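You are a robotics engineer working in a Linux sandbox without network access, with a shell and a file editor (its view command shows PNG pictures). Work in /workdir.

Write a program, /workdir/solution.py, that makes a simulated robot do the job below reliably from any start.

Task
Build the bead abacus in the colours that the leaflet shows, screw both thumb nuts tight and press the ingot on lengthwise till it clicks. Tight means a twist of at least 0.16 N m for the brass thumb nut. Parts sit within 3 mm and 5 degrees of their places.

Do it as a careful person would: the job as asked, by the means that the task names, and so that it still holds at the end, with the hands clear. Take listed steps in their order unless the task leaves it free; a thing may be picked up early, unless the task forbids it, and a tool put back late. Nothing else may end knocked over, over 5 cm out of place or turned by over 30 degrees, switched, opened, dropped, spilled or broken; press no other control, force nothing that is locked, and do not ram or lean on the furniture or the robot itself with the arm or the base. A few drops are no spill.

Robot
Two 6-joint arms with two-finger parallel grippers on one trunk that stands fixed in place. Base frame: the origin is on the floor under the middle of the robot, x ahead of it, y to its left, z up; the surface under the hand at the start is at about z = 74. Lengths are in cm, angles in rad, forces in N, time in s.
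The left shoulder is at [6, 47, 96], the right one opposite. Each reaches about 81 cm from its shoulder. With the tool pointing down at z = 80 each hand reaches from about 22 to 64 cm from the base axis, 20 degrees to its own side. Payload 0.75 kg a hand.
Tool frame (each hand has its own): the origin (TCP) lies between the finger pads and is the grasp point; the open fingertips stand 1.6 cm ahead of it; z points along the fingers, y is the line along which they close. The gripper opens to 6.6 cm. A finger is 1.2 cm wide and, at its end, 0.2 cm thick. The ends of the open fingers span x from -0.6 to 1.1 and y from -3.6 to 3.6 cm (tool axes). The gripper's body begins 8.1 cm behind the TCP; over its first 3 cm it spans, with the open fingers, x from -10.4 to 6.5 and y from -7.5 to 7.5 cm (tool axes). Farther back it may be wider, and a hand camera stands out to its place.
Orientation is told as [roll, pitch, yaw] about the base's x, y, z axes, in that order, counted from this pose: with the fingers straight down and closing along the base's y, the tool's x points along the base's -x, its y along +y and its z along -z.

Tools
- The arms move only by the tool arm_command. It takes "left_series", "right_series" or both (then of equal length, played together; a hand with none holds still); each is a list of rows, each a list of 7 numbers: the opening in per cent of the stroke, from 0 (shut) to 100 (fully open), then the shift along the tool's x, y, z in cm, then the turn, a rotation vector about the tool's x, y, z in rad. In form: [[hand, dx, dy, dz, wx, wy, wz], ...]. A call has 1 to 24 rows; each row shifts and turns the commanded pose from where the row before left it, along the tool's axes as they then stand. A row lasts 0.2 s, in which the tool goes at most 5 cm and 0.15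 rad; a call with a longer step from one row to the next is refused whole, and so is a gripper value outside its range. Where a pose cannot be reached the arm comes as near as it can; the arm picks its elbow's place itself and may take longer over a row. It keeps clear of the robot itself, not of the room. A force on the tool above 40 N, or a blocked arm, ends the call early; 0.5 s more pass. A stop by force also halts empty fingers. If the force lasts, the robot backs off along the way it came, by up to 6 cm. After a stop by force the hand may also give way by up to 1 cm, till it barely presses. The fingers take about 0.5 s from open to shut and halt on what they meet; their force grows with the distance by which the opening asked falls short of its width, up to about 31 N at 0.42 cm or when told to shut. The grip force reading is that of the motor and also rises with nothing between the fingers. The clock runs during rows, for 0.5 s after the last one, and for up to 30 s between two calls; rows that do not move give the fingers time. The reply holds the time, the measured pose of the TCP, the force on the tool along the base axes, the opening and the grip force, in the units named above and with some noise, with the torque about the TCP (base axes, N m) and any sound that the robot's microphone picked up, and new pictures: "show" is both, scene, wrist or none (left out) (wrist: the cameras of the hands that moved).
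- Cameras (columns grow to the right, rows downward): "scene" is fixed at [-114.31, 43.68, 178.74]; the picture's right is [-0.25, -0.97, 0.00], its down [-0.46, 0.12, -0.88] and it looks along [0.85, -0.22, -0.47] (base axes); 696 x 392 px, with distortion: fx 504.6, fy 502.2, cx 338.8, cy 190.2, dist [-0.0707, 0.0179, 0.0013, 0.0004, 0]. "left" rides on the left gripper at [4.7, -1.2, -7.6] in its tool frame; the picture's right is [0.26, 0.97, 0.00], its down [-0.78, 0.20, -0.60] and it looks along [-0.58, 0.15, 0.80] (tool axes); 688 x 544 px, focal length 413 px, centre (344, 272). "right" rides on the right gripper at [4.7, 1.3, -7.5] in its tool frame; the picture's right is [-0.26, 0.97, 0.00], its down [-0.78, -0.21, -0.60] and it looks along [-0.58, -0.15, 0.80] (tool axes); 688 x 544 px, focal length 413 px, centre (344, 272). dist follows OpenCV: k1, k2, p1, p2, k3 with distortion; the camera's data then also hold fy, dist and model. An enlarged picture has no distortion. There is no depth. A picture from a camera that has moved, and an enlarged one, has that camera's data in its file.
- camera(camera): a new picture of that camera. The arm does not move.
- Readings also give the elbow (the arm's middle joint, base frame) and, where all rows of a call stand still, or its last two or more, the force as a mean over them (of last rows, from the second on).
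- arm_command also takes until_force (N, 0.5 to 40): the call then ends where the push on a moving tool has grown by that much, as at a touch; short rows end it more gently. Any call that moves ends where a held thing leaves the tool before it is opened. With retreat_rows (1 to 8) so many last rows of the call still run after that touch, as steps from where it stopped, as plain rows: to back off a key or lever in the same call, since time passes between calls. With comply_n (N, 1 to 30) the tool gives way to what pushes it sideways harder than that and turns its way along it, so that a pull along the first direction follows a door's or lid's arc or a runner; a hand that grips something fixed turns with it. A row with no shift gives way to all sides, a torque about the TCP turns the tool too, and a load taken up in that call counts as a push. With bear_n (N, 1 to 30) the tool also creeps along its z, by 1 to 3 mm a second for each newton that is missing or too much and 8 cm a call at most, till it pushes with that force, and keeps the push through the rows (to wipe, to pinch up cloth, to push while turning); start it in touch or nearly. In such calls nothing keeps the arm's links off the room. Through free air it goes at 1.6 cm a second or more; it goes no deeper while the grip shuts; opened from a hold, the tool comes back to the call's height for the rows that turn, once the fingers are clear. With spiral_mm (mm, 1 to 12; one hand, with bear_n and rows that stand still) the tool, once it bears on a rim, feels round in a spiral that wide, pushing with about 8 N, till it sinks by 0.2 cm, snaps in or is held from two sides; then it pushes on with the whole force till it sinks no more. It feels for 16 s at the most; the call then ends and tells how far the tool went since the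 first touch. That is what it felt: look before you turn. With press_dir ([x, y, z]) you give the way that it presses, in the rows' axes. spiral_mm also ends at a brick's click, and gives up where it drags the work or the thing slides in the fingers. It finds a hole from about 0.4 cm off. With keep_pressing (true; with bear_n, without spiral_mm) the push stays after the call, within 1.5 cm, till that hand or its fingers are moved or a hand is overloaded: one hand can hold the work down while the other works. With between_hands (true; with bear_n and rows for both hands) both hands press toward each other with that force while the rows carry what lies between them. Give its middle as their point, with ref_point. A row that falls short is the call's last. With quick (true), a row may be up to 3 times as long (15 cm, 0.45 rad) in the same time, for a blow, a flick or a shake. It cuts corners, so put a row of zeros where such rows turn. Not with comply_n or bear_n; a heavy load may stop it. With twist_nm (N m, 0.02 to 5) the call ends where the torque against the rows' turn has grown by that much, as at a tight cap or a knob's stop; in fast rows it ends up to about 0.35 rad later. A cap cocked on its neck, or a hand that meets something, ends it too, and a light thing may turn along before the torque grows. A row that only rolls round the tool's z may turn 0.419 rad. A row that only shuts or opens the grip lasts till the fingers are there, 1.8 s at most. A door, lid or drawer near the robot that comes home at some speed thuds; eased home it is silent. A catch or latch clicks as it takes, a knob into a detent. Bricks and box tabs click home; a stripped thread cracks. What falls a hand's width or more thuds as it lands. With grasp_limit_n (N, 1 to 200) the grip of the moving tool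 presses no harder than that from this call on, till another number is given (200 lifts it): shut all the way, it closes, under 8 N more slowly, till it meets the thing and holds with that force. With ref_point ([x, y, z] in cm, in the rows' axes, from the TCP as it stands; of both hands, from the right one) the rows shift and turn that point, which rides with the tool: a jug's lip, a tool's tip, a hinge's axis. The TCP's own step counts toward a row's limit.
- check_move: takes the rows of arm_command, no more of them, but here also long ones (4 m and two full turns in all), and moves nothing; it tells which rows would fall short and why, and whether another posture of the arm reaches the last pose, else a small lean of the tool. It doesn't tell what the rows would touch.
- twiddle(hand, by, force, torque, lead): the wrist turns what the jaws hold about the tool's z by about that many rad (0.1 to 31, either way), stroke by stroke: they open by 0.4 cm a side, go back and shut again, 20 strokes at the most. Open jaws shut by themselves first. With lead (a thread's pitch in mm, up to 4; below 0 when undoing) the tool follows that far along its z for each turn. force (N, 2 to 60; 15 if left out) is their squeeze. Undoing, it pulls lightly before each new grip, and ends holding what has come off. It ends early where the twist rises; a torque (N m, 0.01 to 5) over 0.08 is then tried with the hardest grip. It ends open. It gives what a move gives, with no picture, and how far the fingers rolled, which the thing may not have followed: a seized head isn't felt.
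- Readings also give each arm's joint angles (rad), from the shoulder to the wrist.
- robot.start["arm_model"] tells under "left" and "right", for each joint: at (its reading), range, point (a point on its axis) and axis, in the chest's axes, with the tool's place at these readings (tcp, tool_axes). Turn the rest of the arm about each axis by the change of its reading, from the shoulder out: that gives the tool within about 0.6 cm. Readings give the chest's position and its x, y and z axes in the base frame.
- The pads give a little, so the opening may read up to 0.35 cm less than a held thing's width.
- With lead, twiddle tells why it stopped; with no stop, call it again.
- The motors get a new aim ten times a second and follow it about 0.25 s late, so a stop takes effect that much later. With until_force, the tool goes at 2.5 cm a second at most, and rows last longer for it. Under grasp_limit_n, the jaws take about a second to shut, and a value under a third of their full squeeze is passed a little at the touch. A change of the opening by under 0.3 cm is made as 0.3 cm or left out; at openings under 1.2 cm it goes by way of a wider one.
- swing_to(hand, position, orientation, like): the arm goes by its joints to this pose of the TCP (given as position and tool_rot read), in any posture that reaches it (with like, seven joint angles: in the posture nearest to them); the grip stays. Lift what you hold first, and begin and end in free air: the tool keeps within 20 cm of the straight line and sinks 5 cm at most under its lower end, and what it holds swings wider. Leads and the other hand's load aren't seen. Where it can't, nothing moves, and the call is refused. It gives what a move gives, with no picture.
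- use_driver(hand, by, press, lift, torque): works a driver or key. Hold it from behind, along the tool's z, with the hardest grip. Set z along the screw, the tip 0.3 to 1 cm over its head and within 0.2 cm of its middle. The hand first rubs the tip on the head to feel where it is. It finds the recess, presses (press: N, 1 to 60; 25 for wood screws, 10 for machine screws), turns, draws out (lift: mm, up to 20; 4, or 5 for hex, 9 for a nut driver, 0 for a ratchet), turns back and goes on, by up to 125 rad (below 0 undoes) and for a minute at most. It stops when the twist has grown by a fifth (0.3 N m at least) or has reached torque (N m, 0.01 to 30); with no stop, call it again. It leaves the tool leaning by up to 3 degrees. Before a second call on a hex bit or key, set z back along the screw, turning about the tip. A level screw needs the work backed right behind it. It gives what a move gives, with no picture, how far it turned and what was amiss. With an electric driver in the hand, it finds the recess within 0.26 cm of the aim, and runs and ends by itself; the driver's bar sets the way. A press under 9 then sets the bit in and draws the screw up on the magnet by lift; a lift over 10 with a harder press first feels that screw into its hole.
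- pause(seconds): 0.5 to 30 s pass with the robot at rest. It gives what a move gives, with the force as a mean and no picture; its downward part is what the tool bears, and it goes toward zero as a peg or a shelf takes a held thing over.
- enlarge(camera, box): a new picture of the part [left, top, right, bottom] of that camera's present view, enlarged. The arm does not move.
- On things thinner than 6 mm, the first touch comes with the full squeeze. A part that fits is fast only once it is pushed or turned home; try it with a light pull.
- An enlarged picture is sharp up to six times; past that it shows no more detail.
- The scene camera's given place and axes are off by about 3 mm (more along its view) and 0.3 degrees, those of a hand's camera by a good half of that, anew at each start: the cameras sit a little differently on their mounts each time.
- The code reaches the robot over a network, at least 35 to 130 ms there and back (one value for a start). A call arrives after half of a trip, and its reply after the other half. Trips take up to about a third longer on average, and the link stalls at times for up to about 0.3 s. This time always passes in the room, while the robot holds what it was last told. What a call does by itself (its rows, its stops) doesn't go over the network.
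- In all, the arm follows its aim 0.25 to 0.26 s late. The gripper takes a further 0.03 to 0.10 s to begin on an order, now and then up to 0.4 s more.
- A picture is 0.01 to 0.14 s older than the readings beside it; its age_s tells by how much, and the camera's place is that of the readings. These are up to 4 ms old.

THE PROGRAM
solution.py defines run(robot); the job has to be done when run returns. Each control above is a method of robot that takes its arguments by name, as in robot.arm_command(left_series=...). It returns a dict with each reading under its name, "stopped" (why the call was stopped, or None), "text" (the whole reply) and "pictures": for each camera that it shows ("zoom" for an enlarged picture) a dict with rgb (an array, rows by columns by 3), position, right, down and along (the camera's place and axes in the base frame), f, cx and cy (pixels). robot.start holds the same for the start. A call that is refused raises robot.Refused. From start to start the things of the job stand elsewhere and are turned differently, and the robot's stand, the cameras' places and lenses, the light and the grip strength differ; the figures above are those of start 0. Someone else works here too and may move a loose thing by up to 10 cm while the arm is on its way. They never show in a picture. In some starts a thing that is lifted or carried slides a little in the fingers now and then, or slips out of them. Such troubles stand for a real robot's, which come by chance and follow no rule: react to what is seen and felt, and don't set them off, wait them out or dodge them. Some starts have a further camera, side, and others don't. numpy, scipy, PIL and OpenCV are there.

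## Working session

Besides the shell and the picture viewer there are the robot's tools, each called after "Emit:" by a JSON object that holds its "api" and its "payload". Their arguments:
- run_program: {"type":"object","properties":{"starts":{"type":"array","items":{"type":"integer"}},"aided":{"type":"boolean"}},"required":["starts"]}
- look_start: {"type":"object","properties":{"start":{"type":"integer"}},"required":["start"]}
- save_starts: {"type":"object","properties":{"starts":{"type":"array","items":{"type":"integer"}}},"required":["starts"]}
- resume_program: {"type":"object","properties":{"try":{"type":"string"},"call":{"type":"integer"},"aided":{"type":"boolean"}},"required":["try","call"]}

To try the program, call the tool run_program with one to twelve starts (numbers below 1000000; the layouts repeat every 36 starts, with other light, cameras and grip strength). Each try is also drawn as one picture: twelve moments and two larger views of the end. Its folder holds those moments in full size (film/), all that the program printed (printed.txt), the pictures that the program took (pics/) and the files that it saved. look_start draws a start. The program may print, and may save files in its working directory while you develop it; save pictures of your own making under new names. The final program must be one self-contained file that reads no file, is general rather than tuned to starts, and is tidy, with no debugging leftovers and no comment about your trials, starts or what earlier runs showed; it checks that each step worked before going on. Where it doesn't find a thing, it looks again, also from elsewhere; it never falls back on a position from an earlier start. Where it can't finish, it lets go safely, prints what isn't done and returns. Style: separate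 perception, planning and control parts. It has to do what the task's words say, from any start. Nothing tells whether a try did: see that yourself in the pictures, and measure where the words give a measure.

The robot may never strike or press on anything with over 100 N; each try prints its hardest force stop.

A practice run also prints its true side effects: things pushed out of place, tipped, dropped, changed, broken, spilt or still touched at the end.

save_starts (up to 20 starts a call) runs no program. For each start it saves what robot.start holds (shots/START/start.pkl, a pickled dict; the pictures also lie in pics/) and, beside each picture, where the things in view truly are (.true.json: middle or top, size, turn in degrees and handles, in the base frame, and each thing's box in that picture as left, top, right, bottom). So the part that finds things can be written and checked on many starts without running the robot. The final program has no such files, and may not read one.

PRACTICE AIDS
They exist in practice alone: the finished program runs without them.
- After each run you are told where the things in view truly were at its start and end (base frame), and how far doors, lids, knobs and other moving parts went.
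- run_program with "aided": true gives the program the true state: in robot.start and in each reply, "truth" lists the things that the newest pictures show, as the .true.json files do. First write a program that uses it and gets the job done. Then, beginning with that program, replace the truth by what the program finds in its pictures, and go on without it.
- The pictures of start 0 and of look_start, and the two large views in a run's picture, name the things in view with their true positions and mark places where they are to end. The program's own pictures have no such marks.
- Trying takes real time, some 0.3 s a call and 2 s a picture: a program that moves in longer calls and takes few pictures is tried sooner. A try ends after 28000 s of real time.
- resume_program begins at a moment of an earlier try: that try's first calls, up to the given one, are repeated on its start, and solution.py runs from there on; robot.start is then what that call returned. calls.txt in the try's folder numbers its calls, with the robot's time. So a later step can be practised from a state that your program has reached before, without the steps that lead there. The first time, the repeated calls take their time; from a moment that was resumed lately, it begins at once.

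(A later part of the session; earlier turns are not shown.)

```bash
cd /workdir && cat src/g_planning.py
```

```text
# ---------------------------------------------------------------- planning: room to move


def hand_balls(sign, opening):
    """Balls (x, y, z, radius) that enclose a hand with a little to spare, in its tool frame."""
    balls = [(x, y, -9.3, 2.2) for x in (-1.9, 1.9) for y in np.linspace(-6.1, 6.1, 6)]
    balls += [(5.3, -1.3 * sign, -8.4, 2.2), (4.0, 0, -11.5, 2.6)]
    balls += [(x, 0, -12.6, 3.5) for x in (-9, -6, -3)] + [(0, 0, z, 4.2) for z in (-13.5, -17, -20)]
    for z in (1.3, 0.6, -0.3, -1.4, -2.8, -4.4, -6.2):
        half_width, half_thick = 0.7 + 0.28 * (1.6 - z), 0.12 + 0.17 * (1.6 - z)
        balls += [(i * (half_width - half_thick), j * (opening / 2 + half_thick), z, half_thick + 0.15)
                  for i in (-1, 0, 1) for j in (-1, 1)]
    return np.array(balls)


def part_balls(kind, held):
    """The same for a part with the pose `held` in the tool frame."""
    length, width, height = SIZE[kind]
    radius = min(width / 2, 1.5)
    centres = grid(*(np.linspace(radius - size / 2, size / 2 - radius, int(size / 2))
                     for size in (length, width)), [height / 2])
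    if kind == "foot":
        centres = np.vstack([centres, grid(RODS + POSTS, [0], [5, 8, 11, 14, 16.5])])
    return np.insert(apply(held, centres), 3, radius, axis=1)


class Room:
    """What an arm has to keep clear of: upright prisms, the leaflet and strange things."""
    OWN_BODY = [(upright(0, 0, 0), (34.6, 130, 83.5), 0.0),
                (upright(6, 47, 0), (17, 17, 100), 8.5), (upright(6, -47, 0), (17, 17, 100), 8.5)]

    def __init__(self, scene, without=None, foot=None, girth=0.0):
        """`foot` puts the foot elsewhere; a `girth` boxes in all that is to be built on it."""
        self.scene = scene
        self.foot = foot = scene.foot.pose if foot is None else foot
        parts = [part for part in scene.parts if part is not without]
        self.prisms = list(self.OWN_BODY)
        if without is not scene.foot:
            parts += [Part("foot", foot)] + [Part(p.kind, foot @ p.pose) for p in scene.mounted]
            pins = [(x, 0.3, top) for x, top in PIN_TOP.items()]
            pins += [(x, *step) for x in POSTS for step in ((1.05, BEAM_SEAT), (0.62, RAIL_SEAT))]
            self.prisms += [(foot @ upright(x, 0, 0), (2 * radius, 2 * radius, top), radius)
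                            for x, radius, top in pins]
        if girth:
            self.prisms.append((foot, (2 * POSTS[1] + girth + 1, girth, PIN_TOP[0]), 0.0))
        self.prisms += [(part.pose, SIZE[part.kind], corner_of(part.kind)) for part in parts]

    def clearance(self, model, q, balls, over_table=False):
        """The least gap, up to 3 cm, that the hand and forearm leave at each row of angles."""
        elbow, wrist, tool = model.links(q)
        forearm = wrist[:, None] + np.linspace(0.15, 0.75, 4)[:, None] * (elbow - wrist)[:, None]
        points = np.concatenate([apply(tool, balls[:, :3]), forearm], 1)
        radii = np.append(balls[:, 3], [4.0] * 4)
        gap = (apply(inv(self.scene.leaflet), points) @ LEAFLET.planes[:, :3].T
               + LEAFLET.planes[:, 3]).max(-1) - 0.7
        height = points[..., 2] - self.scene.table
        cells = Plan.cell(points[..., :2])
        for top, distance in self.scene.to_clutter.items():
            gap = np.minimum(gap, np.hypot(distance[cells], np.maximum(height - top, 0)))
        if over_table:
            gap = np.minimum(gap, height)
        for T, size, corner in self.prisms:
            above = points[..., 2] - T[2, 3] - size[2]
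            near = above < radii + 3
            aside = outline_gap(points[near][:, :2], T, size, corner)
            gap[near] = np.minimum(gap[near], np.hypot(np.maximum(aside, 0), np.maximum(above[near], 0)))
        return np.minimum((gap - radii).min(1), 3.0)

    def strain(self, model, tools, balls, want=1.2):
        """A cost for each series of tool poses: endless if one is out of reach or collides.

        A series that begins where something has gone wrong before costs more.
        """
        q = model.inverse(tools)
        cost = np.full(tools.shape[:-3], np.inf)
        usable = model.comfortable(q).all(-1)
        if usable.any():
            q = q[usable]
            gap = self.clearance(model, q.reshape(-1, 6), balls).reshape(q.shape[:2]).min(1)
            awkward = ((q[..., 3] / 0.8) ** 2 + (q[..., 5] / 2.6) ** 4
                       + 10 * np.maximum(0.95 - q[..., 2], 0) ** 2
                       + 5 * np.maximum(0.7 - q[..., 4], 0) ** 2).max(1)
            cost[usable] = np.where(gap > 0, awkward + 4 * np.maximum(1 - gap / want, 0) ** 2, np.inf)
        for miss in self.scene.misses:
            off = inv(miss) @ tools[..., 0, :, :]
            cost += 4 * ((norm(off[..., :3, 3], axis=-1) < 2) & (off[..., 0, 0] > 0.8))
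        return cost

    def route(self, model, start, goal, balls):
        """The shortest clear way by a few via points, as joint angles; None if there is none."""
        def drawn_back(q, heights, pulls):
            T = model.forward(q)
            inward = np.append((model.shoulder - T[:3, 3])[:2], 0)
            shifts = [UP * (z - T[2, 3]) + inward / norm(inward) * pull
                      for z, pull in product(heights, pulls) if z > T[2, 3] + 1]
            found = model.inverse(shifted(T, np.reshape(shifts, (-1, 3))))
            return [[via] for via in found if model.comfortable(via) and abs(via[5] - q[5]) < 1]

        def length(way):
            return sum(np.abs((b - a) * [50, 50, 35, 25, 25, 15]).max() + 4 for a, b in zip(way, way[1:]))

        def is_clear(a, b):
            key = a.tobytes() + b.tobytes()
            if key not in known:
                q = np.linspace(a, b, int(length([a, b]) / 1.5))
                places = model.forward(q)[:, :3, 3]
                allowed = [gap - 0.3 + 0.15 * norm(places - end, axis=1) for gap, end in ends]
                need = np.minimum(np.minimum(*allowed), 2.0)
                known[key] = (self.clearance(model, q, balls, True) >= need).all()
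            return known[key]

        both = np.array([start, goal])
        ends = list(zip(self.clearance(model, both, balls, True), model.forward(both)[:, :3, 3]))
        heights, known = self.scene.table + np.array([8, 14, 21, 25, 30]), {}
        first, last = ([[]] + drawn_back(q, heights, (0, 5, 12)) for q in both)
        middle = [[]] + drawn_back((start + goal) / 2, heights[2:], (0, 10, 20))
        ways = [[start, *a, *b, *c, goal] for a, b, c in product(first, middle, last)]
        for way in sorted(ways, key=length):
            if all(is_clear(a, b) for a, b in zip(way, way[1:])):
                return way[1:]
        return None


# ---------------------------------------------------------------- planning: grasps and moves

TURNS = rad(np.arange(0, 360, 15))
LOOK_BACK = 6.0                 # how far the hand stands back from a part to look at it
LIFT = 4.0                      # how far a part is lifted straight up
GIRTH, SAFE_GIRTH = 3.0, 4.2    # the abacus's thickness, and that with room for a misplaced foot
STROKE = (-2.8, 2.6)            # the wrist's roll at the start and the end of a stroke on a nut


def steps_for(rows):
    """The building steps, each a list of slots: parts with their poses in the foot's frame."""
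    heights = [FOOT_SIZE[2] + 1.6 * level for level in range(4)] + [BEAM_SEAT + SIZE["beam"][2]]
    *lower, upper = ([Part(colour, upright(x, 0, z)) for colour, x in zip(row, RODS)]
                     for row, z in zip(rows, heights))
    return [*lower, [Part("beam", upright(0, 0, BEAM_SEAT))], upper,
            [Part("rail", upright(0, 0, RAIL_SEAT))],
            [Part("nut", upright(x, 0, RAIL_TOP)) for x in POSTS],
            [Part("ingot", upright(0, 0, RAIL_TOP))]]


def grip_width(kind):
    return 0.56 if kind == "foot" else SIZE[kind][1] - 0.1


def opening_for(kind):
    """How far the fingers open to go round a part."""
    return grip_width(kind) + (1.5 if kind in ROUND else 1.9)


def holds(kind, for_fitting):
    """The ways to hold a part: its poses in the tool frame as it lies and once gripped, and costs.

    Just to move a part, the hand may lean more and grip it off its middle or askew.
    """
    height, tips = {"nut": (0.9, 0.45), "ingot": (1.5, 0.5), "foot": (15.6, 14.5)}.get(kind, (0.9, 0.3))
    if for_fitting:
        tilts = {"nut": (0,), "beam": (0,), "rail": (0, 10),
                 "ingot": (0, 10, 20)}.get(kind, (-15, 0, 10, 20, 30))
        offsets, skews = (0,), (0,)
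    else:
        tilts = (-35, -25, -15, 0, 10, 20, 28, 35, 42, 50)
        offsets = (-7.5, -4, 0, 4, 7.5) if kind in BARS else (0,)
        skews = (0,) if kind in ROUND else range(0, 180, 15) if kind == "foot" else (-18, 0, 18)
    tilt, offset, skew = grid(rad(tilts), offsets, rad(skews)).T
    along = (tips + 1.6 * np.cos(tilt) + 0.6 * np.abs(np.sin(tilt)) - height) / np.cos(tilt)
    lying, gripped = (inv(pose(np.outer(offset, [1, 0, 0]) + UP * height - along[:, None] * R[..., 2], R))
                      for R in (tool_axes(skew, tilt), tool_axes(skew * (kind not in BARS), tilt)))
    liked = rad(15) if kind in COLOURS else 0.0
    askew = (skew != 0) & (kind != "foot")
    return lying, gripped, ((tilt - liked) / 0.5) ** 2 + (offset / 4) ** 2 + 5.0 * askew


def tool_poses(kind, T, held):
    """The tool's poses with a part at T: by hold, and by the turns that leave the part alike."""
    turns = TURNS if kind in ROUND else np.array([0, np.pi])
    return T @ pose(R=about(2, turns)) @ inv(held)[:, None]


def backed_off(tool, distance):
    return shifted(tool, -distance * tool[..., :3, 2])


def tip_of(slot):
    """The height in the foot of the first pin that a part meets on the way to this slot."""
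    return PIN_TOP[slot.pose[0, 3]]


def release_height(slot):
    """The height in the foot at which a part's underside is when it is left to itself."""
    return tip_of(slot) - 1.4 if slot.kind in COLOURS else slot.pose[2, 3] + 0.2


def over_pin(slot, foot, height, tool, held):
    """The tool pose, turned like `tool`, that has the held part at this height on the slot's pin."""
    yaw = yaw_of(inv(foot) @ tool @ held)
    yaw -= 0.0 if slot.kind in ROUND else wrap(yaw, np.pi)
    return foot @ upright(slot.pose[0, 3], 0, height, yaw) @ inv(held)


def cheapest(tools, cost):
    """For each hold the best turn: its tool pose and its cost."""
    best = cost.argmin(1)
    return tools[np.arange(len(best)), best], cost.min(1)


def picks(arm, part, held, room):
    """For each hold the tool pose in which to pick a part up or set it down, and its cost."""
    tools = tool_poses(part.kind, part.pose, held)
    way = [backed_off(tools, d) for d in (0, 1.5, 3.5, LOOK_BACK)] + [shifted(tools, LIFT * UP)]
    balls = hand_balls(arm.sign, opening_for(part.kind))
    return cheapest(tools, room.strain(arm.model, np.stack(way, -3), balls))


def fittings(arm, slot, held, room):
    """For each hold the tool pose with the part's underside at its pin's tip, and its cost."""
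    tools = tool_poses(slot.kind, room.foot @ upright(slot.pose[0, 3], 0, tip_of(slot)), held)
    way = [shifted(tools, UP * dz) for dz in (0, 3.5, release_height(slot) - tip_of(slot))]
    balls = hand_balls(arm.sign, grip_width(slot.kind) + 0.8)
    cost = room.strain(arm.model, np.stack(way, -3), balls, want=0.7)
    if slot.kind == "nut":
        cost += np.nan_to_num(arm.model.inverse(tools)[..., 5] * arm.model.signs[5] - STROKE[0]) ** 2
    return cheapest(tools, cost)


@dataclass
class Task:
    """Pick a part with this tool pose, then fit it in `slot`, or let go at `drop` to have it at `goal`."""
    cost: float
    arm: object
    part: Part
    tool: np.ndarray
    slot: Part = None
    drop: np.ndarray = None
    goal: np.ndarray = None


def cheapest_task(tasks):
    return min((task for task in tasks if task.cost < np.inf), key=lambda task: task.cost, default=None)


class Planner:
    """Decides which arm takes which part next, and where it puts it."""

    def __init__(self, arms, scene, slots):
        self.arms, self.scene = arms, scene
        self.slots = [slot for slot in slots if slot not in scene.mounted]

    def plan_fitting(self, slots, parts, foot, busy=None, girth=0.0):
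        """The easiest way to put one of the parts straight into one of the slots."""
        tasks = []
        for arm, kind in product(self.arms, dict.fromkeys(part.kind for part in parts)):
            held, _, cost = holds(kind, for_fitting=True)
            ends = [(slot, fittings(arm, slot, held, Room(self.scene, foot=foot))[1])
                    for slot in slots if slot.kind == kind]
            for part in (part for part in parts if ends and part.kind == kind):
                tools, start = picks(arm, part, held, Room(self.scene, part, foot, girth))
                for slot, end in ends:
                    total = cost + start + end + 2.0 * (arm is not busy)
                    tasks.append(Task(total.min(), arm, part, tools[total.argmin()], slot))
        return cheapest_task(tasks)

    def plan_regrip(self, slot, seen):
        """How to grip a part that stands on its pin with the pose `seen`, but isn't fastened."""
        part, tasks = Part(slot.kind, self.scene.foot.pose @ seen), []
        held, _, cost = holds(slot.kind, for_fitting=True)
        for arm in self.arms:
            tools, end = fittings(arm, slot, held, Room(self.scene))
            best = (cost + end).argmin()
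            tool = shifted(tools[best], UP * (seen[2, 3] - tip_of(slot)))
            tasks.append(Task((cost + end)[best], arm, part, tool, slot))
        return cheapest_task(tasks)

    def plan_carry(self, part, goals, is_useful=lambda goal: True):
        """A way to carry a part to one of the first goals that are any use."""
        lying, gripped, cost = holds(part.kind, for_fitting=False)
        room = Room(self.scene, without=part)
        starts = {arm: picks(arm, part, lying, Room(self.scene) if part.kind == "foot" else room)
                  for arm in self.arms}
        tasks = []
        for goal in goals:
            for arm, (tools, start) in starts.items():
                usable = np.flatnonzero(start < np.inf)
                if len(usable) and norm(goal[:2, 3] - arm.model.shoulder[:2]) < 74:
                    drops, end = picks(arm, Part(part.kind, goal), gripped[usable], room)
                    total = (cost + start)[usable] + end
                    best = total.argmin()
                    if total[best] < np.inf and is_useful(goal):
                        tasks.append(Task(total[best], arm, part, tools[usable[best]],
                                          drop=drops[best], goal=goal))
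            if len(tasks) >= 8:
                break
        return cheapest_task(tasks)

    def fitters(self, slot, foot):
        """The arms that can fill a slot with the foot at this pose, each with its cost per hold."""
        held, _, cost = holds(slot.kind, for_fitting=True)
        costs = {arm: cost + fittings(arm, slot, held, Room(self.scene, foot=foot))[1]
                 for arm in self.arms}
        return {arm: cost for arm, cost in costs.items() if cost.min() < np.inf}

    def spots(self, part, arms, foot, away_from=()):
        """Free poses on the table within easy reach of one of the arms, nearest first."""
        scene = self.scene
        yaws = [0.0] if part.kind in ROUND else TURNS[:12:2]
        x, y, yaw = grid(np.arange(24, 56, 2.0), np.arange(-50, 51, 2.0), yaws).T
        poses = pose(np.stack([x, y, np.full_like(x, scene.table)], 1), about(2, yaw))
        points = apply(poses, np.insert(Part(part.kind, np.eye(4)).outline, 2, 0, axis=1))
        xy = points[..., :2]
        reach = np.min([norm(poses[:, :2, 3] - arm.model.shoulder[:2], axis=1) for arm in arms], 0)
        gaps = [other.gap(xy) - 2.0 for other in scene.parts if other is not part]
        gaps += [other.gap(xy) - 6.0 for other in away_from]
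        if part is not scene.foot:
            gaps += [Part("foot", T).gap(xy) - 4.0 for T in (foot, scene.foot.pose)]
        gaps += [distance[Plan.cell(xy)] - 3.0 for distance in (scene.to_edge, *scene.to_clutter.values())]
        gaps += [-apply(inv(scene.leaflet), points)[..., 1] - 5.0]
        way = norm(poses[:, :2, 3] - part.xy, axis=1)
        free = (np.min(gaps, (0, 2)) > 0) & (reach > 27) & (reach < 57) & (way > 2)
        return poses[free][(way + 0.8 * np.abs(reach - 42))[free].argsort()][:300]

    def plan_nearer(self, part, slots, foot, away_from=()):
        """A carry after which the part can go straight into one of the slots."""
        ends = {}
        for slot in (slot for slot in slots if slot.kind == part.kind):
            for arm, cost in self.fitters(slot, foot).items():
                ends[arm] = np.minimum(cost, ends.get(arm, np.inf))
        if not ends:
            return None
        held, room = holds(part.kind, for_fitting=True)[0], Room(self.scene, part, foot, SAFE_GIRTH + 0.6)

        def is_useful(goal):
            return any((picks(arm, Part(part.kind, goal), held, room)[1] + cost).min() < cost.min() + 4
                       for arm, cost in ends.items())

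        return self.plan_carry(part, self.spots(part, ends, foot, away_from), is_useful)

    def plan_supply(self, slots, busy):
        """Fit a part if one lies right; else bring one to where it does, or make room round one."""
        foot, parts = self.scene.foot.pose, self.scene.parts
        wanted = [part for part in parts if any(part.kind == slot.kind for slot in slots)]
        task = self.plan_fitting(slots, wanted, foot, busy)
        for part in wanted:
            task = task or self.plan_nearer(part, slots, foot)
        for part, other in product(wanted, parts):
            if other is not part and other.gap(part.outline).min() < 4:
                task = task or self.plan_nearer(other, self.slots, foot, away_from=[part])
        return task

    def serves(self, site):
        """Whether with the foot there either arm can fill each slot, and one at least the nuts'."""
        kinds = {(slot.kind not in COLOURS and slot.kind, slot.pose[0, 3]): slot for slot in self.slots}
        return all(len(self.fitters(slot, site)) > (slot.kind != "nut") for slot in kinds.values())

    def in_the_way(self, site):
        """The parts that lie on a site, or so near that the foot would box them in."""
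        gaps = {part: Part("foot", site).gap(part.outline).min() for part in self.scene.parts}
        margin, girth = (-np.inf, GIRTH) if site is self.scene.foot.pose else (1.5, SAFE_GIRTH)
        return [part for part in sorted(gaps, key=gaps.get) if gaps[part] < margin
                or gaps[part] < 10 and not self.plan_fitting(self.slots, [part], site, girth=girth)]

    def sites(self):
        """Poses for the foot between the arms, first those where little has to be cleared away."""
        scene = self.scene

        def cost(site):
            foot = Part("foot", site)
            crowd = sum(np.clip(1.3 - foot.gap(part.outline).min() / 5, 0, 1) for part in scene.parts)
            return crowd + ((site[0, 3] - 29) / 3) ** 2 + (site[1, 3] / 2.5) ** 2

        def is_free(site):
            cells = Plan.cell(Part("foot", site).outline)
            return min(scene.to_edge[cells].min() - 2, scene.to_clutter[3.0][cells].min() - 1) > 0

        sites = [upright(x, y, scene.table, yaw)
                 for x, y, yaw in grid(np.arange(27, 39), [-2, 0, 2], rad([80, 90, 100]))]
        return filter(self.serves, [scene.foot.pose, *sorted(filter(is_free, sites), key=cost)])

    def plan_siting(self):
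        """The next carry on the way to having the foot at a good site; None if there is none to do."""
        foot, stuck = self.scene.foot, []
        for site in islice(self.sites(), 10):
            blocking = self.in_the_way(site)
            if not blocking and site is foot.pose:
                return None
            tasks = ((self.plan_nearer(part, self.slots, site) for part in blocking) if blocking
                     else [self.plan_carry(foot, [site])])
            if task := next(filter(None, tasks), None):
                return task
            stuck = stuck or [Part("foot", site), *blocking]
        return self.plan_carry(foot, self.spots(foot, self.arms, foot.pose, stuck))

    def next_task(self, step, busy):
        """What to do next for the slots of this step; None if nothing can be done."""
        slots = [slot for slot in step if slot in self.slots]
        if self.scene.mounted:
            return self.plan_supply(slots, busy) or self.plan_siting()
        return self.plan_siting() or self.plan_supply(slots, busy)


# ---------------------------------------------------------------- planning: where to look from

ROUND_OF_VIEWS = [(29, 16, 106, -8, -19, 6), (33, 38, 108, 19, -25, 34), (55, 30, 113, 106, -40, 15),
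                  (51, 45, 104, -75, -25, 25), (37, 39, 111, -105, -27, 1), (24, 36, 108, -72, -22, 0)]
PARKED = (30, 45, 104, -30, 0, 0)


def station(arm, x, y, z, heading, tilt, roll):
    """A tool pose of the left arm, given in cm and degrees, or its mirror image for the right."""
    return pose([x, arm.sign * y, z], tool_axes(*rad([arm.sign * heading, tilt, arm.sign * roll])))


def round_of_views(arm, count):
    """Poses that show the table on this arm's side; each further round looks from elsewhere."""
    change = [(0, 0, 0, 0, 0, 0), (1, -5, 1, 12, 4, -15), (-1, 3, 1, -12, 2, 20)][count % 3]
    tools = np.array([station(arm, *np.add(place, change)) for place in ROUND_OF_VIEWS])
    return tools[arm.model.comfortable(arm.model.inverse(tools))]


def shown(arm, tools, marks, in_hand):
    """For each tool pose, which marks are in the picture and not behind the shapes in the hand."""
    local = apply(inv(tools), marks).reshape(-1, 3)
    lens = Camera(arm.first_picture, arm.mount)
    visible = lens.inside(lens.project(local), 15) & ~lens.hidden(local, in_hand, margin=0.3)
    return visible.reshape(len(tools), -1)


def plan_look(arms, scene, marks, facings, distances, bodies, tried):
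    """An arm and its pose to see marks from about one of the directions, past the given bodies.

    It keeps away from the camera places that have been `tried`.
    """
    R = tool_axes(*grid(TURNS, rad(np.arange(-30, 61, 15)), rad([-45, 0, 45])).T)
    options = []
    for (rank, arm), distance in product(enumerate(arms), distances):
        sight = [-1.5, 0, 12] - arm.mount[:3, 3]
        sight = R @ sight / norm(sight)
        eyes = marks.mean(0) - distance * sight
        tools = pose(eyes - R @ arm.mount[:3, 3], R)
        visible = shown(arm, tools, marks, [(finger_shape(FULL_OPENING), np.eye(4))])
        cost = (Room(scene).strain(arm.model, tools[:, None], hand_balls(arm.sign, FULL_OPENING), want=3)
                + (np.arccos((-sight @ np.transpose(facings)).max(1) * 0.999) / 0.5) ** 2 + 1.5 * rank
                + sum(6 * np.exp(-(norm(eyes - eye, axis=1) / 12) ** 2) for eye in tried)
                + np.where(tools[:, 2, 3] < scene.table + 12, np.inf, 0))
        for k in (cost - 10 * visible.mean(1)).argsort()[:20]:
            clear = ~Camera(arm.first_picture, tools[k] @ arm.mount).hidden(marks, bodies)
            options.append((cost[k] - 10 * (visible[k] & clear).mean(), arm, tools[k]))
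    cost, arm, tool = min(options, key=lambda option: option[0])
    return (arm, tool) if cost < np.inf else None


def plan_sighting(arm, scene, slot, tool, held, tried):
    """A pose above the pins, turned like `tool`, in which they show past the held part."""
    shifts = grid([-4, -2, 0, 2], [-5, -3.5, -2, 0, 2, 3.5, 5], [2.0, 3.5, 5.0, 7.0])
    level = about(2, yaw_of(tool))
    tools = shifted(tool, shifts @ level.T + UP * (max(PIN_TOP.values()) - tip_of(slot)))
    marks = np.array([[x, 0, top - depth] for depth in (0, 2, 6) for x, top in PIN_TOP.items()])
    worth = np.repeat([2.0, 0.7, 0.7], len(PIN_TOP)) * (1 + 2 * (marks[:, 0] == slot.pose[0, 3]))
    marks = apply(scene.foot.pose, marks)
    in_hand = [(finger_shape(grip_width(slot.kind)), np.eye(4)), (SHAPES[slot.kind], held)]
    cost = (Room(scene).strain(arm.model, tools[:, None], hand_balls(arm.sign, grip_width(slot.kind)))
            + 0.5 * norm(shifts, axis=1) - shown(arm, tools, marks, in_hand) @ worth
            + sum(4 * np.exp(-(norm(tools[:, :3, 3] - T[:3, 3], axis=1) / 2) ** 2) for T in tried))
    return tools[cost.argmin()] if cost.min() < np.inf else None
```

```bash
cd /workdir && cat dev/tracer.py dev/build.py tmp/t1.py; ls runs/018_start3 | head -20; grep -nE "SETBACK|MISS|TASK.*(nut|ingot)" runs/018_start3/trace.txt | cut -c1-220
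```

```text
"""dev only: logs what the program measures and decides"""
import numpy as np,time,traceback
def install(S,tap,out):
    def say(*a): print('%4d %6.1f'%(tap.n,state['t']()),*a,file=out,flush=True)
    def tm():
        return state['last']
    state={'t':tm,'last':0.,'fit':None,'nfit':0}
    def clock():
        r=tap.last
        if isinstance(r,dict) and 'time_s' in r: state['last']=r['time_s']
    def v(a,n=2): return '['+' '.join('%.*f'%(n,x) for x in np.ravel(a))+']'
    def delta(T,E): return v(T[:3,3]-E[:3,3])+v(np.degrees(S.rotation_vector(T[:3,:3]@E[:3,:3].T)),1)
    def wrap(owner,name,after=None,before=None):
        f=getattr(owner,name)
        def g(*a,**k):
            clock(); c=before(*a,**k) if before else None
            try: r=f(*a,**k)
            except S.Setback as e:
                clock()
                if not getattr(e,'told',0): e.told=1; say('!!!! SETBACK in',name,':',e)
                raise
            clock()
            if after: after(r,c,*a,**k)
            return r
        setattr(owner,name,g)
    def fitted(r,c,view,shape,expected,*a,**k): state['fit']=r; state['nfit']+=1
    wrap(S,'fit_pose',fitted)
    def sp(r,c,*a,**k): state['fit']=r
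    wrap(S,'search_pose',sp)
    def fs(): f=state['fit']; n=state['nfit']; state['nfit']=0; return 'sup %.2f n %d%s'%(f.support,f.count,' x%d'%n if n>1 else '')
    def zero(*a,**k): state['nfit']=0
    def truth(name,T,h):
        r=tap.last; l=[t for t in r.get('truth',[]) if name in t['name']] if isinstance(r,dict) else []
        if not l or T is None: return ''
        c=S.apply(T,[0,0,h/2]); t=min(l,key=lambda t:np.linalg.norm(c-t['centre']))
        return '' if np.linalg.norm(c-t['centre'])>3 else ' -true'+v(c-t['centre'])+(' tilt %d'%t['tilt'] if t['tilt']>1 else '')
    nm=lambda k:'bead' if k in S.COLOURS else k
    wrap(S,'locate_part',lambda r,c,view,scene,part:say('  part',part.kind,fs(),'NONE' if r is None else delta(r,part.pose),truth(nm(part.kind),r,S.SIZE[part.kind][2])),zero)
    wrap(S,'locate_foot',lambda r,c,view,scene,*a,**k:say('  foot',fs(),'NONE' if r is None else delta(r,scene.foot.pose),truth('foot',r,17.4)),zero)
    wrap(S,'locate_held',lambda r,c,view,tool,part:say('  held',fs(),'NONE' if r is None else v(r[:3,3])+' d'+delta(r,part.pose)+truth(nm(part.kind),tool@r,S.SIZE[part.kind][2])),zero)
    wrap(S,'locate_mounted',lambda r,c,view,scene,foot,slot,**k:say('  mounted',slot.kind,fs(),'NONE' if r is None else delta(r,slot.pose)),zero)
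    wrap(S,'locate_nut',lambda r,c,view,e:say('  nut',fs(),'NONE' if r is None else delta(r,e)+' intool'+v((np.linalg.inv(view.blockers[0][1])@r)[:3,3])),zero)
    wrap(S,'read_leaflet',lambda r,c,*a:say('leaflet',[x and ''.join(y[0] for y in x) for x in r]))
    wrap(S.Arm,'aim',lambda r,c,arm,*a,**k:say('  aim off %.2f in %d lean %.1f'%(r,tap.n-c,np.degrees(S.lean_of(arm.pose)))),lambda *a,**k:tap.n)
    wrap(S.Arm,'sink',lambda r,c,arm,d,*a:say('  sink %.2f ->'%d,v(arm.pose[:3,3]-c),'F %.1f'%arm.push),lambda arm,*a:arm.pose[:3,3])
    wrap(S.Arm,'press',lambda r,c,arm,f,over:say('  press F %.1f'%arm.push,v(arm.pose[:2,3]-over),'z %.2f'%arm.pose[2,3],arm.sounds[-20:]))
    wrap(S.Arm,'roll',lambda r,c,arm,angle,**k:say('  roll %.3f at %.3f tw %.2f F %.1f w %.2f'%(angle,arm.rolled,arm.twist,arm.push,arm.width),v(arm.pose[:3,3]),'STOP '+tap.last['stopped'][:90] if r else ''))
    wrap(S.Arm,'grip',lambda r,c,arm,o:o==0 and say('  grip w %.2f'%arm.width))
    wrap(S.Hand,'settle',lambda r,c,h,tool,point,**k:say('  settle in %d'%(tap.n-c),v(S.apply(h.arm.pose,point)-S.apply(tool,point))),lambda *a,**k:tap.n)
    wrap(S.Hand,'travel',lambda r,c,h,tool:say('  travel',v(tool[:3,3],0),'err',v(h.arm.pose[:3,3]-tool[:3,3],1),'%.1fs'%(state['last']-c)),lambda *a:state['last'])
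    wrap(S.Hand,'perform',None,lambda h,t:say('TASK',h.arm.side,t.part.kind,v(t.part.xy,1),'tilt %.0f'%np.degrees(S.lean_of(t.tool)),'cost %.1f'%t.cost,'slot '+v(t.slot.pose[[0,2],3],1) if t.slot else 'to '+v(t.goal[:2,3],0)))
    wrap(S.Hand,'thread',lambda r,c,h,slot,foot:say('  thread','MISS' if r is None else 'depth %.2f'%(S.tip_of(slot)-h.height_in(r))))
    for n in ('refasten','pick','set_down','fit','finish','slide_down','snap','screw','take_nut'):
        if hasattr(S.Hand,n): wrap(S.Hand,n)
    wrap(S.Job,'survey',lambda r,c,j:say('SURVEY rounds',j.rounds,'foot',v(j.scene.foot.xy,1),'%.0f'%np.degrees(S.yaw_of(j.scene.foot.pose)),dict(S.Counter(p.kind for p in j.scene.parts)),'mounted',len(j.scene.mounted)))
    wrap(S.Job,'inspect',lambda r,c,j,slots:say('SEEN',len(r),'of',len(slots),'seated',sum(S.is_seated(*i) for i in r.items())))
    wrap(S.Job,'calibrate',lambda r,c,j,shots:say('CAL',j.calibrated,*[v(np.degrees(a.offsets),1)+v((np.linalg.inv(a.told_mount)@a.mount)[:3,3]) for a in j.arms]))
    wrap(S.Job,'attempt')
    return say
"""python3 dev/build.py            -> final self-contained solution.py
python3 dev/build.py dev [replay_dir upto]  -> logging stub round a snapshot of the source"""
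import sys,glob,time
src='\n\n'.join(open(f).read() for f in sorted(glob.glob('/workdir/src/*.py')))
compile(src,'solution.py','exec')
if len(sys.argv)==1: open('/workdir/solution.py','w').write(src); print('final',src.count('\n'),'lines'); sys.exit()
name='/workdir/snap/%s.py'%time.strftime('%d_%H%M%S'); open(name,'w').write(src)
args=', %r, %d'%('/workdir/'+sys.argv[2],int(sys.argv[3])) if len(sys.argv)>3 else ''
open('/workdir/solution.py','w').write(f'''import os
os.environ['OMP_NUM_THREADS']=os.environ['OPENBLAS_NUM_THREADS']='1'
import sys; sys.path.insert(0,'/workdir/dev')
from load import load
from tap import Tap
import tracer,traceback
def run(robot):
    S=load(files=[{name!r}]); tap=Tap(robot{args}); out=open('trace.txt','w'); tracer.install(S,tap,out)
    try: S.run(tap)
    except BaseException: traceback.print_exc(file=out); out.flush(); print('CRASH')
''')
print(name)
import sys; sys.path.insert(0,'/workdir/dev')
from tap import *
d,a,b=sys.argv[1],int(sys.argv[2]),int(sys.argv[3]); st=int(sys.argv[4]) if len(sys.argv)>4 else 1
L=read('runs/'+d); last=None
for n in range(a,min(b,len(L)),st):
    name,k,r=L[n]
    if isinstance(r,str): print(n,r); continue
    side='left' if 'left_series' in k else 'right'
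    T=[t for t in r.get('truth',[]) if any(w in t['name'] for w in ('foot','nut','ingot'))]
    q=r.get(side+'_joint angles'); o=' '.join('%s %s y%.0f t%d'%(t['name'].split()[-1][:3],t['centre'],t['yaw'],t['tilt']) for t in T if abs(t['centre'][0]-30)<14 and abs(t['centre'][1])<14)
    if o!=last: print(n+1,name[:3],'' if q is None else 'q6 %.3f Mz %.2f'%(q[6],r[side+'_moment'][2]),o)
    last=o
calls.txt
film
film.png
im0000_left.png
im0000_right.png
im0000_scene.png
im0004_left.png
im0006_left.png
im0008_left.png
im0011_left.png
im0013_left.png
im0015_left.png
im0018_right.png
im0020_right.png
im0022_right.png
im0025_right.png
im0027_right.png
im0029_right.png
im0032_left.png
im0034_left.png
384: 445  697.7 TASK left nut [46.4 27.6] tilt 0 cost 2.9 slot [8.3 16.6]
400: 463  722.1   thread MISS
500: 582  910.9 TASK left nut [40.4 32.5] tilt 0 cost 0.1 to [38 0]
509: 598  939.2 TASK right nut [38.0 0.0] tilt 0 cost 3.1 slot [-8.3 16.6]
653: 754 1187.4 TASK right ingot [48.0 0.8] tilt 20 cost 1.7 slot [0.0 16.6]
683: 792 1240.0 !!!! SETBACK in snap : the ingot doesn't click
686: 855 1350.0 !!!! SETBACK in attempt : a part is missing or out of reach
688: 915 1456.0 !!!! SETBACK in attempt : a part is missing or out of reach
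690: 945 1508.8 !!!! SETBACK in attempt : a part is missing or out of reach
692:1005 1611.2 !!!! SETBACK in attempt : a part is missing or out of reach
```

```bash
cd /workdir && cat src/c_shapes.py src/f_scene.py
```

```text
# ---------------------------------------------------------------- the kit's shapes
# Every part has its origin in the middle of its underside and its length along x.


class Solid:
    """A convex body, given by its corners."""

    def __init__(self, corners):
        self.corners = np.asarray(corners, float)
        planes = ConvexHull(self.corners).equations
        self.planes = planes[np.unique(planes.round(3), axis=0, return_index=True)[1]]

    def hides(self, eye, points, margin=0.0):
        """Whether the body, grown by `margin`, lies between the eye and each point."""
        normal = self.planes[:, :3]
        outside = normal @ eye + self.planes[:, 3] - margin
        rate = (points - eye) @ normal.T
        with np.errstate(divide="ignore", invalid="ignore"):
            cut = -outside / rate
        enter = np.where(rate < 0, cut, 0).max(1)
        leave = np.where(rate >= 0, cut, 1).min(1)
        return np.maximum(enter, 0) < np.minimum(leave, 0.995)


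@dataclass
class Shape:
    """Convex bodies, and closed lines on upward faces (holes, rims) that show as edges."""
    solids: list
    rims: list = field(default_factory=list)


def circle(radius, z, x=0.0, count=24):
    angle = np.arange(count) * 2 * np.pi / count
    return np.stack([x + radius * np.cos(angle), radius * np.sin(angle), np.full(count, z)], 1)


def turned(profile, x=0.0, count=24):
    return Solid(np.vstack([circle(radius, z, x, count) for radius, z in profile]))


def rectangle(length, width, z):
    return np.array([[i * length / 2, j * width / 2, z]
                     for i, j in ((1, 1), (-1, 1), (-1, -1), (1, -1))])


def bar_shape(length, width, height, holes):
    top = rectangle(length, width, height)
    return Shape([Solid(np.vstack([rectangle(length, width, 0), top]))],
                 [circle(radius, height, x) for x, radius in holes])


RODS = (-4.4, 0.0, 4.4)
POSTS = (-8.3, 8.3)
PIN_TOP = {-8.3: 17.4, -4.4: 16.4, 0.0: 17.4, 4.4: 16.4, 8.3: 17.4}
FOOT_SIZE = (20.5, 7.5, 2.4)
BEAM_SEAT, RAIL_SEAT, RAIL_TOP = 10.6, 15.2, 16.6
FULL_OPENING = 6.6

COLOURS = ("red", "green", "white", "yellow")
BARS = ("beam", "rail")
ROUND = (*COLOURS, "nut")
SMALL = (*ROUND, "ingot")
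FASTENED = ("nut", "ingot")
SIZE = {"nut": (2.3, 2.3, 2.2), "ingot": (4.0, 2.6, 2.4), "foot": FOOT_SIZE,
        "beam": (19.6, 2.7, 1.2), "rail": (20.5, 3.0, 1.4),
        **{colour: (2.8, 2.8, 1.6) for colour in COLOURS}}


def corner_of(kind):
    return 1.1 if kind in SMALL else 0.0


def bead_shape():
    side = [(0.85, 0.0), (1.24, 0.18), (1.39, 0.45)]
    return Shape([turned(side + [(radius, 1.6 - z) for radius, z in side], count=32)],
                 [circle(0.35, 1.45)])


def nut_shape():
    return Shape([turned([(1.15, 0.0), (1.15, 1.25), (0.87, 1.7), (0.5, 2.07), (0.05, 2.2)])])


def ingot_shape():
    rim = circle(1.0, 0.0, count=32)
    rim = rim * [1.96, 1.31, 0] + (1.61 + 0.57 * rim[:, :1] ** 2) * UP
    return Shape([Solid(np.vstack([rim, circle(1.05, 1.1)])), turned([(0.93, 0.0), (1.05, 1.1)])])


def foot_shape():
    solids = [Solid(np.vstack([rectangle(*FOOT_SIZE[:2], 0), rectangle(*FOOT_SIZE)]))]
    for x, top in PIN_TOP.items():
        root = RAIL_SEAT if x in POSTS else FOOT_SIZE[2]
        solids.append(turned([(0.29, root), (0.29, top - 0.25), (0.16, top)], x, 16))
    for x in POSTS:
        solids += [turned([(1.05, FOOT_SIZE[2]), (1.05, BEAM_SEAT)], x),
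                   turned([(0.645, BEAM_SEAT), (0.645, RAIL_SEAT - 0.15), (0.52, RAIL_SEAT)], x)]
    return Shape(solids)


SHAPES = {"nut": nut_shape(), "ingot": ingot_shape(), "foot": foot_shape(),
          "beam": bar_shape(*SIZE["beam"], [(x, 0.36) for x in RODS] + [(x, 0.7) for x in POSTS]),
          "rail": bar_shape(*SIZE["rail"], [(x, 0.36) for x in RODS + POSTS]),
          **dict.fromkeys(COLOURS, bead_shape())}


# The leaflet's origin is in the middle of its lower front edge; it leans back along y.
SHEET_SIZE = (42.1, 30.4)
SHEET = pose(R=about(0, rad(60.4)))
SHEET_CORNERS = apply(SHEET, rectangle(*SHEET_SIZE, 0) + [0, SHEET_SIZE[1] / 2, 0])
SHEET_SHAPE = Shape([Solid([*SHEET_CORNERS, [0, 10, 13]])])
LEAFLET = Solid([*SHEET_CORNERS, [-21, 21, 0], [21, 21, 0]])


def finger_shape(opening):
    """Both fingers in the tool frame."""
    corners = np.array([[0.85, -0.015, 1.53], [-0.15, -0.015, 1.53], [0.756, 0.195, 1.755],
                        [-2.707, 0.696, -5.5], [-2.707, 2.5, -5.5],
                        [2.236, 3.291, -5.5], [2.236, 0.5, -5.5]]) + [0, opening / 2, 0]
    return Shape([Solid(corners), Solid(corners * [1, -1, 1])])
# ---------------------------------------------------------------- perception: the leaflet

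# Where on the sheet the bead steps show the middle one of their three new beads.
BEAD_STEPS = np.array([[-5.05, 21.6], [5.05, 22.05], [15.2, 22.55], [-15.15, 14.1], [5.05, 15.4]])
NEXT_ROD = np.array([1.27, -0.18])


def on_sheet(leaflet, places):
    return apply(leaflet @ SHEET, np.insert(places, 2, 0.0, axis=-1))


def find_leaflet(views, table):
    """The stand of the sheet for which the views show paper inside its edge and none outside."""
    places = grid(np.arange(-24, 24.1, 2), np.arange(-3, 34, 2))
    gap = outline_gap(places, upright(0, SHEET_SIZE[1] / 2, 0), SHEET_SIZE)
    places, wanted = places[gap > -3.5], -np.sign(gap[gap > -3.5])
    papers = []
    for view in views:
        red, blue, light = np.moveaxis(view.tint, -1, 0)
        paper = (np.abs(red - 0.25) < 0.2) & (np.abs(blue) < 0.15) & (light > -0.15)
        papers.append(np.pad((np.float32(paper) - 0.35) * view.open, 1))
    stands = grid(np.arange(44, 84, 3), np.arange(-39, 40, 3), rad(np.arange(-130, -49, 10)))
    for step in (1.0, 0.35, 0.0):
        frames = pose(np.insert(stands[:, :2], 2, table, axis=1), about(2, stands[:, 2]))
        points = on_sheet(frames, places)
        score = sum(view.sample(paper, view.project(points) + 1) @ wanted
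                    for view, paper in zip(views, papers))
        stands = stands[score.argmax()] + step * grid(*[np.arange(-3, 4)] * 3) * [1, 1, rad(3)]
    return frames[score.argmax()] if score.max() > 40 else None


def read_leaflet(views, leaflet):
    """The colours of the five rows of beads from the bottom up, with None for an unread row.

    The rows are the same from either side, so both outer beads vote on one colour.
    """
    patch = grid(np.linspace(-0.25, 0.25, 5), np.linspace(-0.12, 0.2, 4))
    votes = np.zeros((len(BEAD_STEPS), 2, len(COLOURS)))
    for view in views:
        fit = fit_pose(view, SHEET_SHAPE, leaflet, np.array([0.5, 0.5, 0.2, 0.01, 0.01, 0.02]), spread=8)
        if fit.support < 0.6 or fit.count < 100:
            continue
        for (row, step), rod in product(enumerate(BEAD_STEPS), (-1, 0, 1)):
            centres = np.array([step + rod * NEXT_ROD, step + [-3.9, 0]])
            pixels = view.project(on_sheet(fit.pose, centres[:, None] + patch))
            if view.inside(pixels).all() and view.sample(np.uint8(view.open), pixels).all():
                bead, paper = np.log(view.sample(view.rgb, pixels) + 4).mean(1)
                red, green, blue = bead - paper
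                lead = {"red": red - green - 0.1, "green": 2 * (green - red), "white": 0.17,
                        "yellow": green - blue - 0.05}
                votes[row, abs(rod), COLOURS.index(max(lead, key=lead.get))] += 1
    clear = (votes.max(-1) > votes.sum(-1) / 2).all(-1)
    return [(COLOURS[outer], COLOURS[middle], COLOURS[outer]) if read else None
            for (middle, outer), read in zip(votes.argmax(-1), clear)]


# ---------------------------------------------------------------- perception: the whole table


def best_fit(views, shape, expected, freedom):
    fits = [fit_pose(view, shape, expected, freedom) for view in views]
    return max(fits, key=lambda fit: fit.support**3 * fit.count)


def find_foot(views, table):
    for x, y, yaw in Plan(views, table + 2.2).search(FOOT_SIZE, rad(np.arange(0, 180, 4)), 1.2):
        fit = best_fit(views, SHAPES["foot"], upright(x, y, table, yaw), on_table(0.5, 0.04))
        if fit.support > 0.5:
            return Part("foot", fit.pose)
    return None


def find_bars(views, table, tall):
    bars = {}
    for x, y, yaw in Plan(views, table + 1.2, tall).search((20, 2.8), rad(np.arange(0, 180, 3)), 1.2):
        guess = upright(x, y, table, yaw)
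        kind = material(views, (SHAPES["beam"], guess))
        if kind in BARS and kind not in bars:
            fit = best_fit(views, SHAPES[kind], guess, on_table(0.5, 0.04))
            if fit.support > 0.6:
                bars[kind] = Part(kind, fit.pose)
    return list(bars.values())


def find_small_parts(views, table, plan, bars):
    """Merges what the views show singly, and drops what another view shows to be bare table."""
    sightings = [part for view in views for part in spot_small_parts(view, table)]
    parts = []
    while sightings:
        group = max(([other for other in sightings if norm(other.xy - part.xy) < 1.0]
                     for part in sightings), key=len)
        sightings = [part for part in sightings if part not in group]
        kind = Counter(part.kind for part in group).most_common(1)[0][0]
        group = [part for part in group if part.kind == kind]
        xy = np.median([part.xy for part in group], 0)
        yaw = np.angle(sum(np.exp(2j * yaw_of(part.pose)) for part in group)) / 2
        apart = all(other.gap(xy) > 0.7 for other in parts + bars)
        if apart and plan.covered[Plan.cell(xy + circle(0.6, 0)[:, :2])].mean() > 0.7:
            parts.append(Part(kind, upright(*xy, table, yaw)))
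    return parts


class Scene:
    """What lies where on the table, from a round of views."""

    def __init__(self, views, table, leaflet, foot, earlier=None):
        self.table, self.leaflet, self.foot = table, leaflet, foot
        self.mounted = earlier.mounted if earlier else []   # parts on the foot, posed in its frame
        self.misses = earlier.misses if earlier else []     # tool poses that led to a setback
        if earlier and abs(wrap(yaw_of(foot.pose) - yaw_of(earlier.foot.pose))) > np.pi / 2:
            foot.pose = foot.pose @ upright(0, 0, 0, np.pi)
        tall = [(self.shape_of(foot), foot.pose), (Shape([LEAFLET]), leaflet)]
        plan = Plan(views, table + 0.9, tall)
        bars = find_bars(views, table, tall)
        self.parts = bars + find_small_parts(views, table, plan, bars)
        self._map_the_rest(plan)

    def place_foot(self, seen):
        """Notes the foot as standing on the table, with its pins' tips where a view had them."""
        self.foot.pose = upright(*apply(seen, UP * RAIL_TOP)[:2], self.table, yaw_of(seen))

    def shape_of(self, part, but=()):
        """A part's shape; the foot's takes in what is mounted on it."""
        if part is not self.foot:
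            return SHAPES[part.kind]
        return Shape(SHAPES["foot"].solids + [Solid(apply(slot.pose, solid.corners))
                                              for slot in self.mounted if slot not in but
                                              for solid in SHAPES[slot.kind].solids])

    def _map_the_rest(self, plan):
        """Distance maps: to the table's edge, and to small and large things that aren't ours."""
        def opened(cells, width):
            disc = cv2.getStructuringElement(cv2.MORPH_ELLIPSE, (int(width / Plan.CELL) | 1,) * 2)
            return cv2.morphologyEx(np.uint8(cells), cv2.MORPH_OPEN, disc) > 0

        pieces, _ = ndimage.label(opened(plan.bare, 2.0))
        top = pieces == np.bincount(pieces.ravel())[1:].argmax() + 1
        top = cv2.fillConvexPoly(np.uint8(top), cv2.convexHull(cv2.findNonZero(np.uint8(top))), 1) > 0
        strange = plan.covered & top
        for part in [self.foot, *self.parts]:
            strange &= part.gap(Plan.XY) > 1.0
        self.to_edge = Plan.distance_to(~top)
        self.to_clutter = {3.0: Plan.distance_to(opened(strange, 1.2)),     # by likely height
                           14.0: Plan.distance_to(opened(strange, 4.0))}
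```

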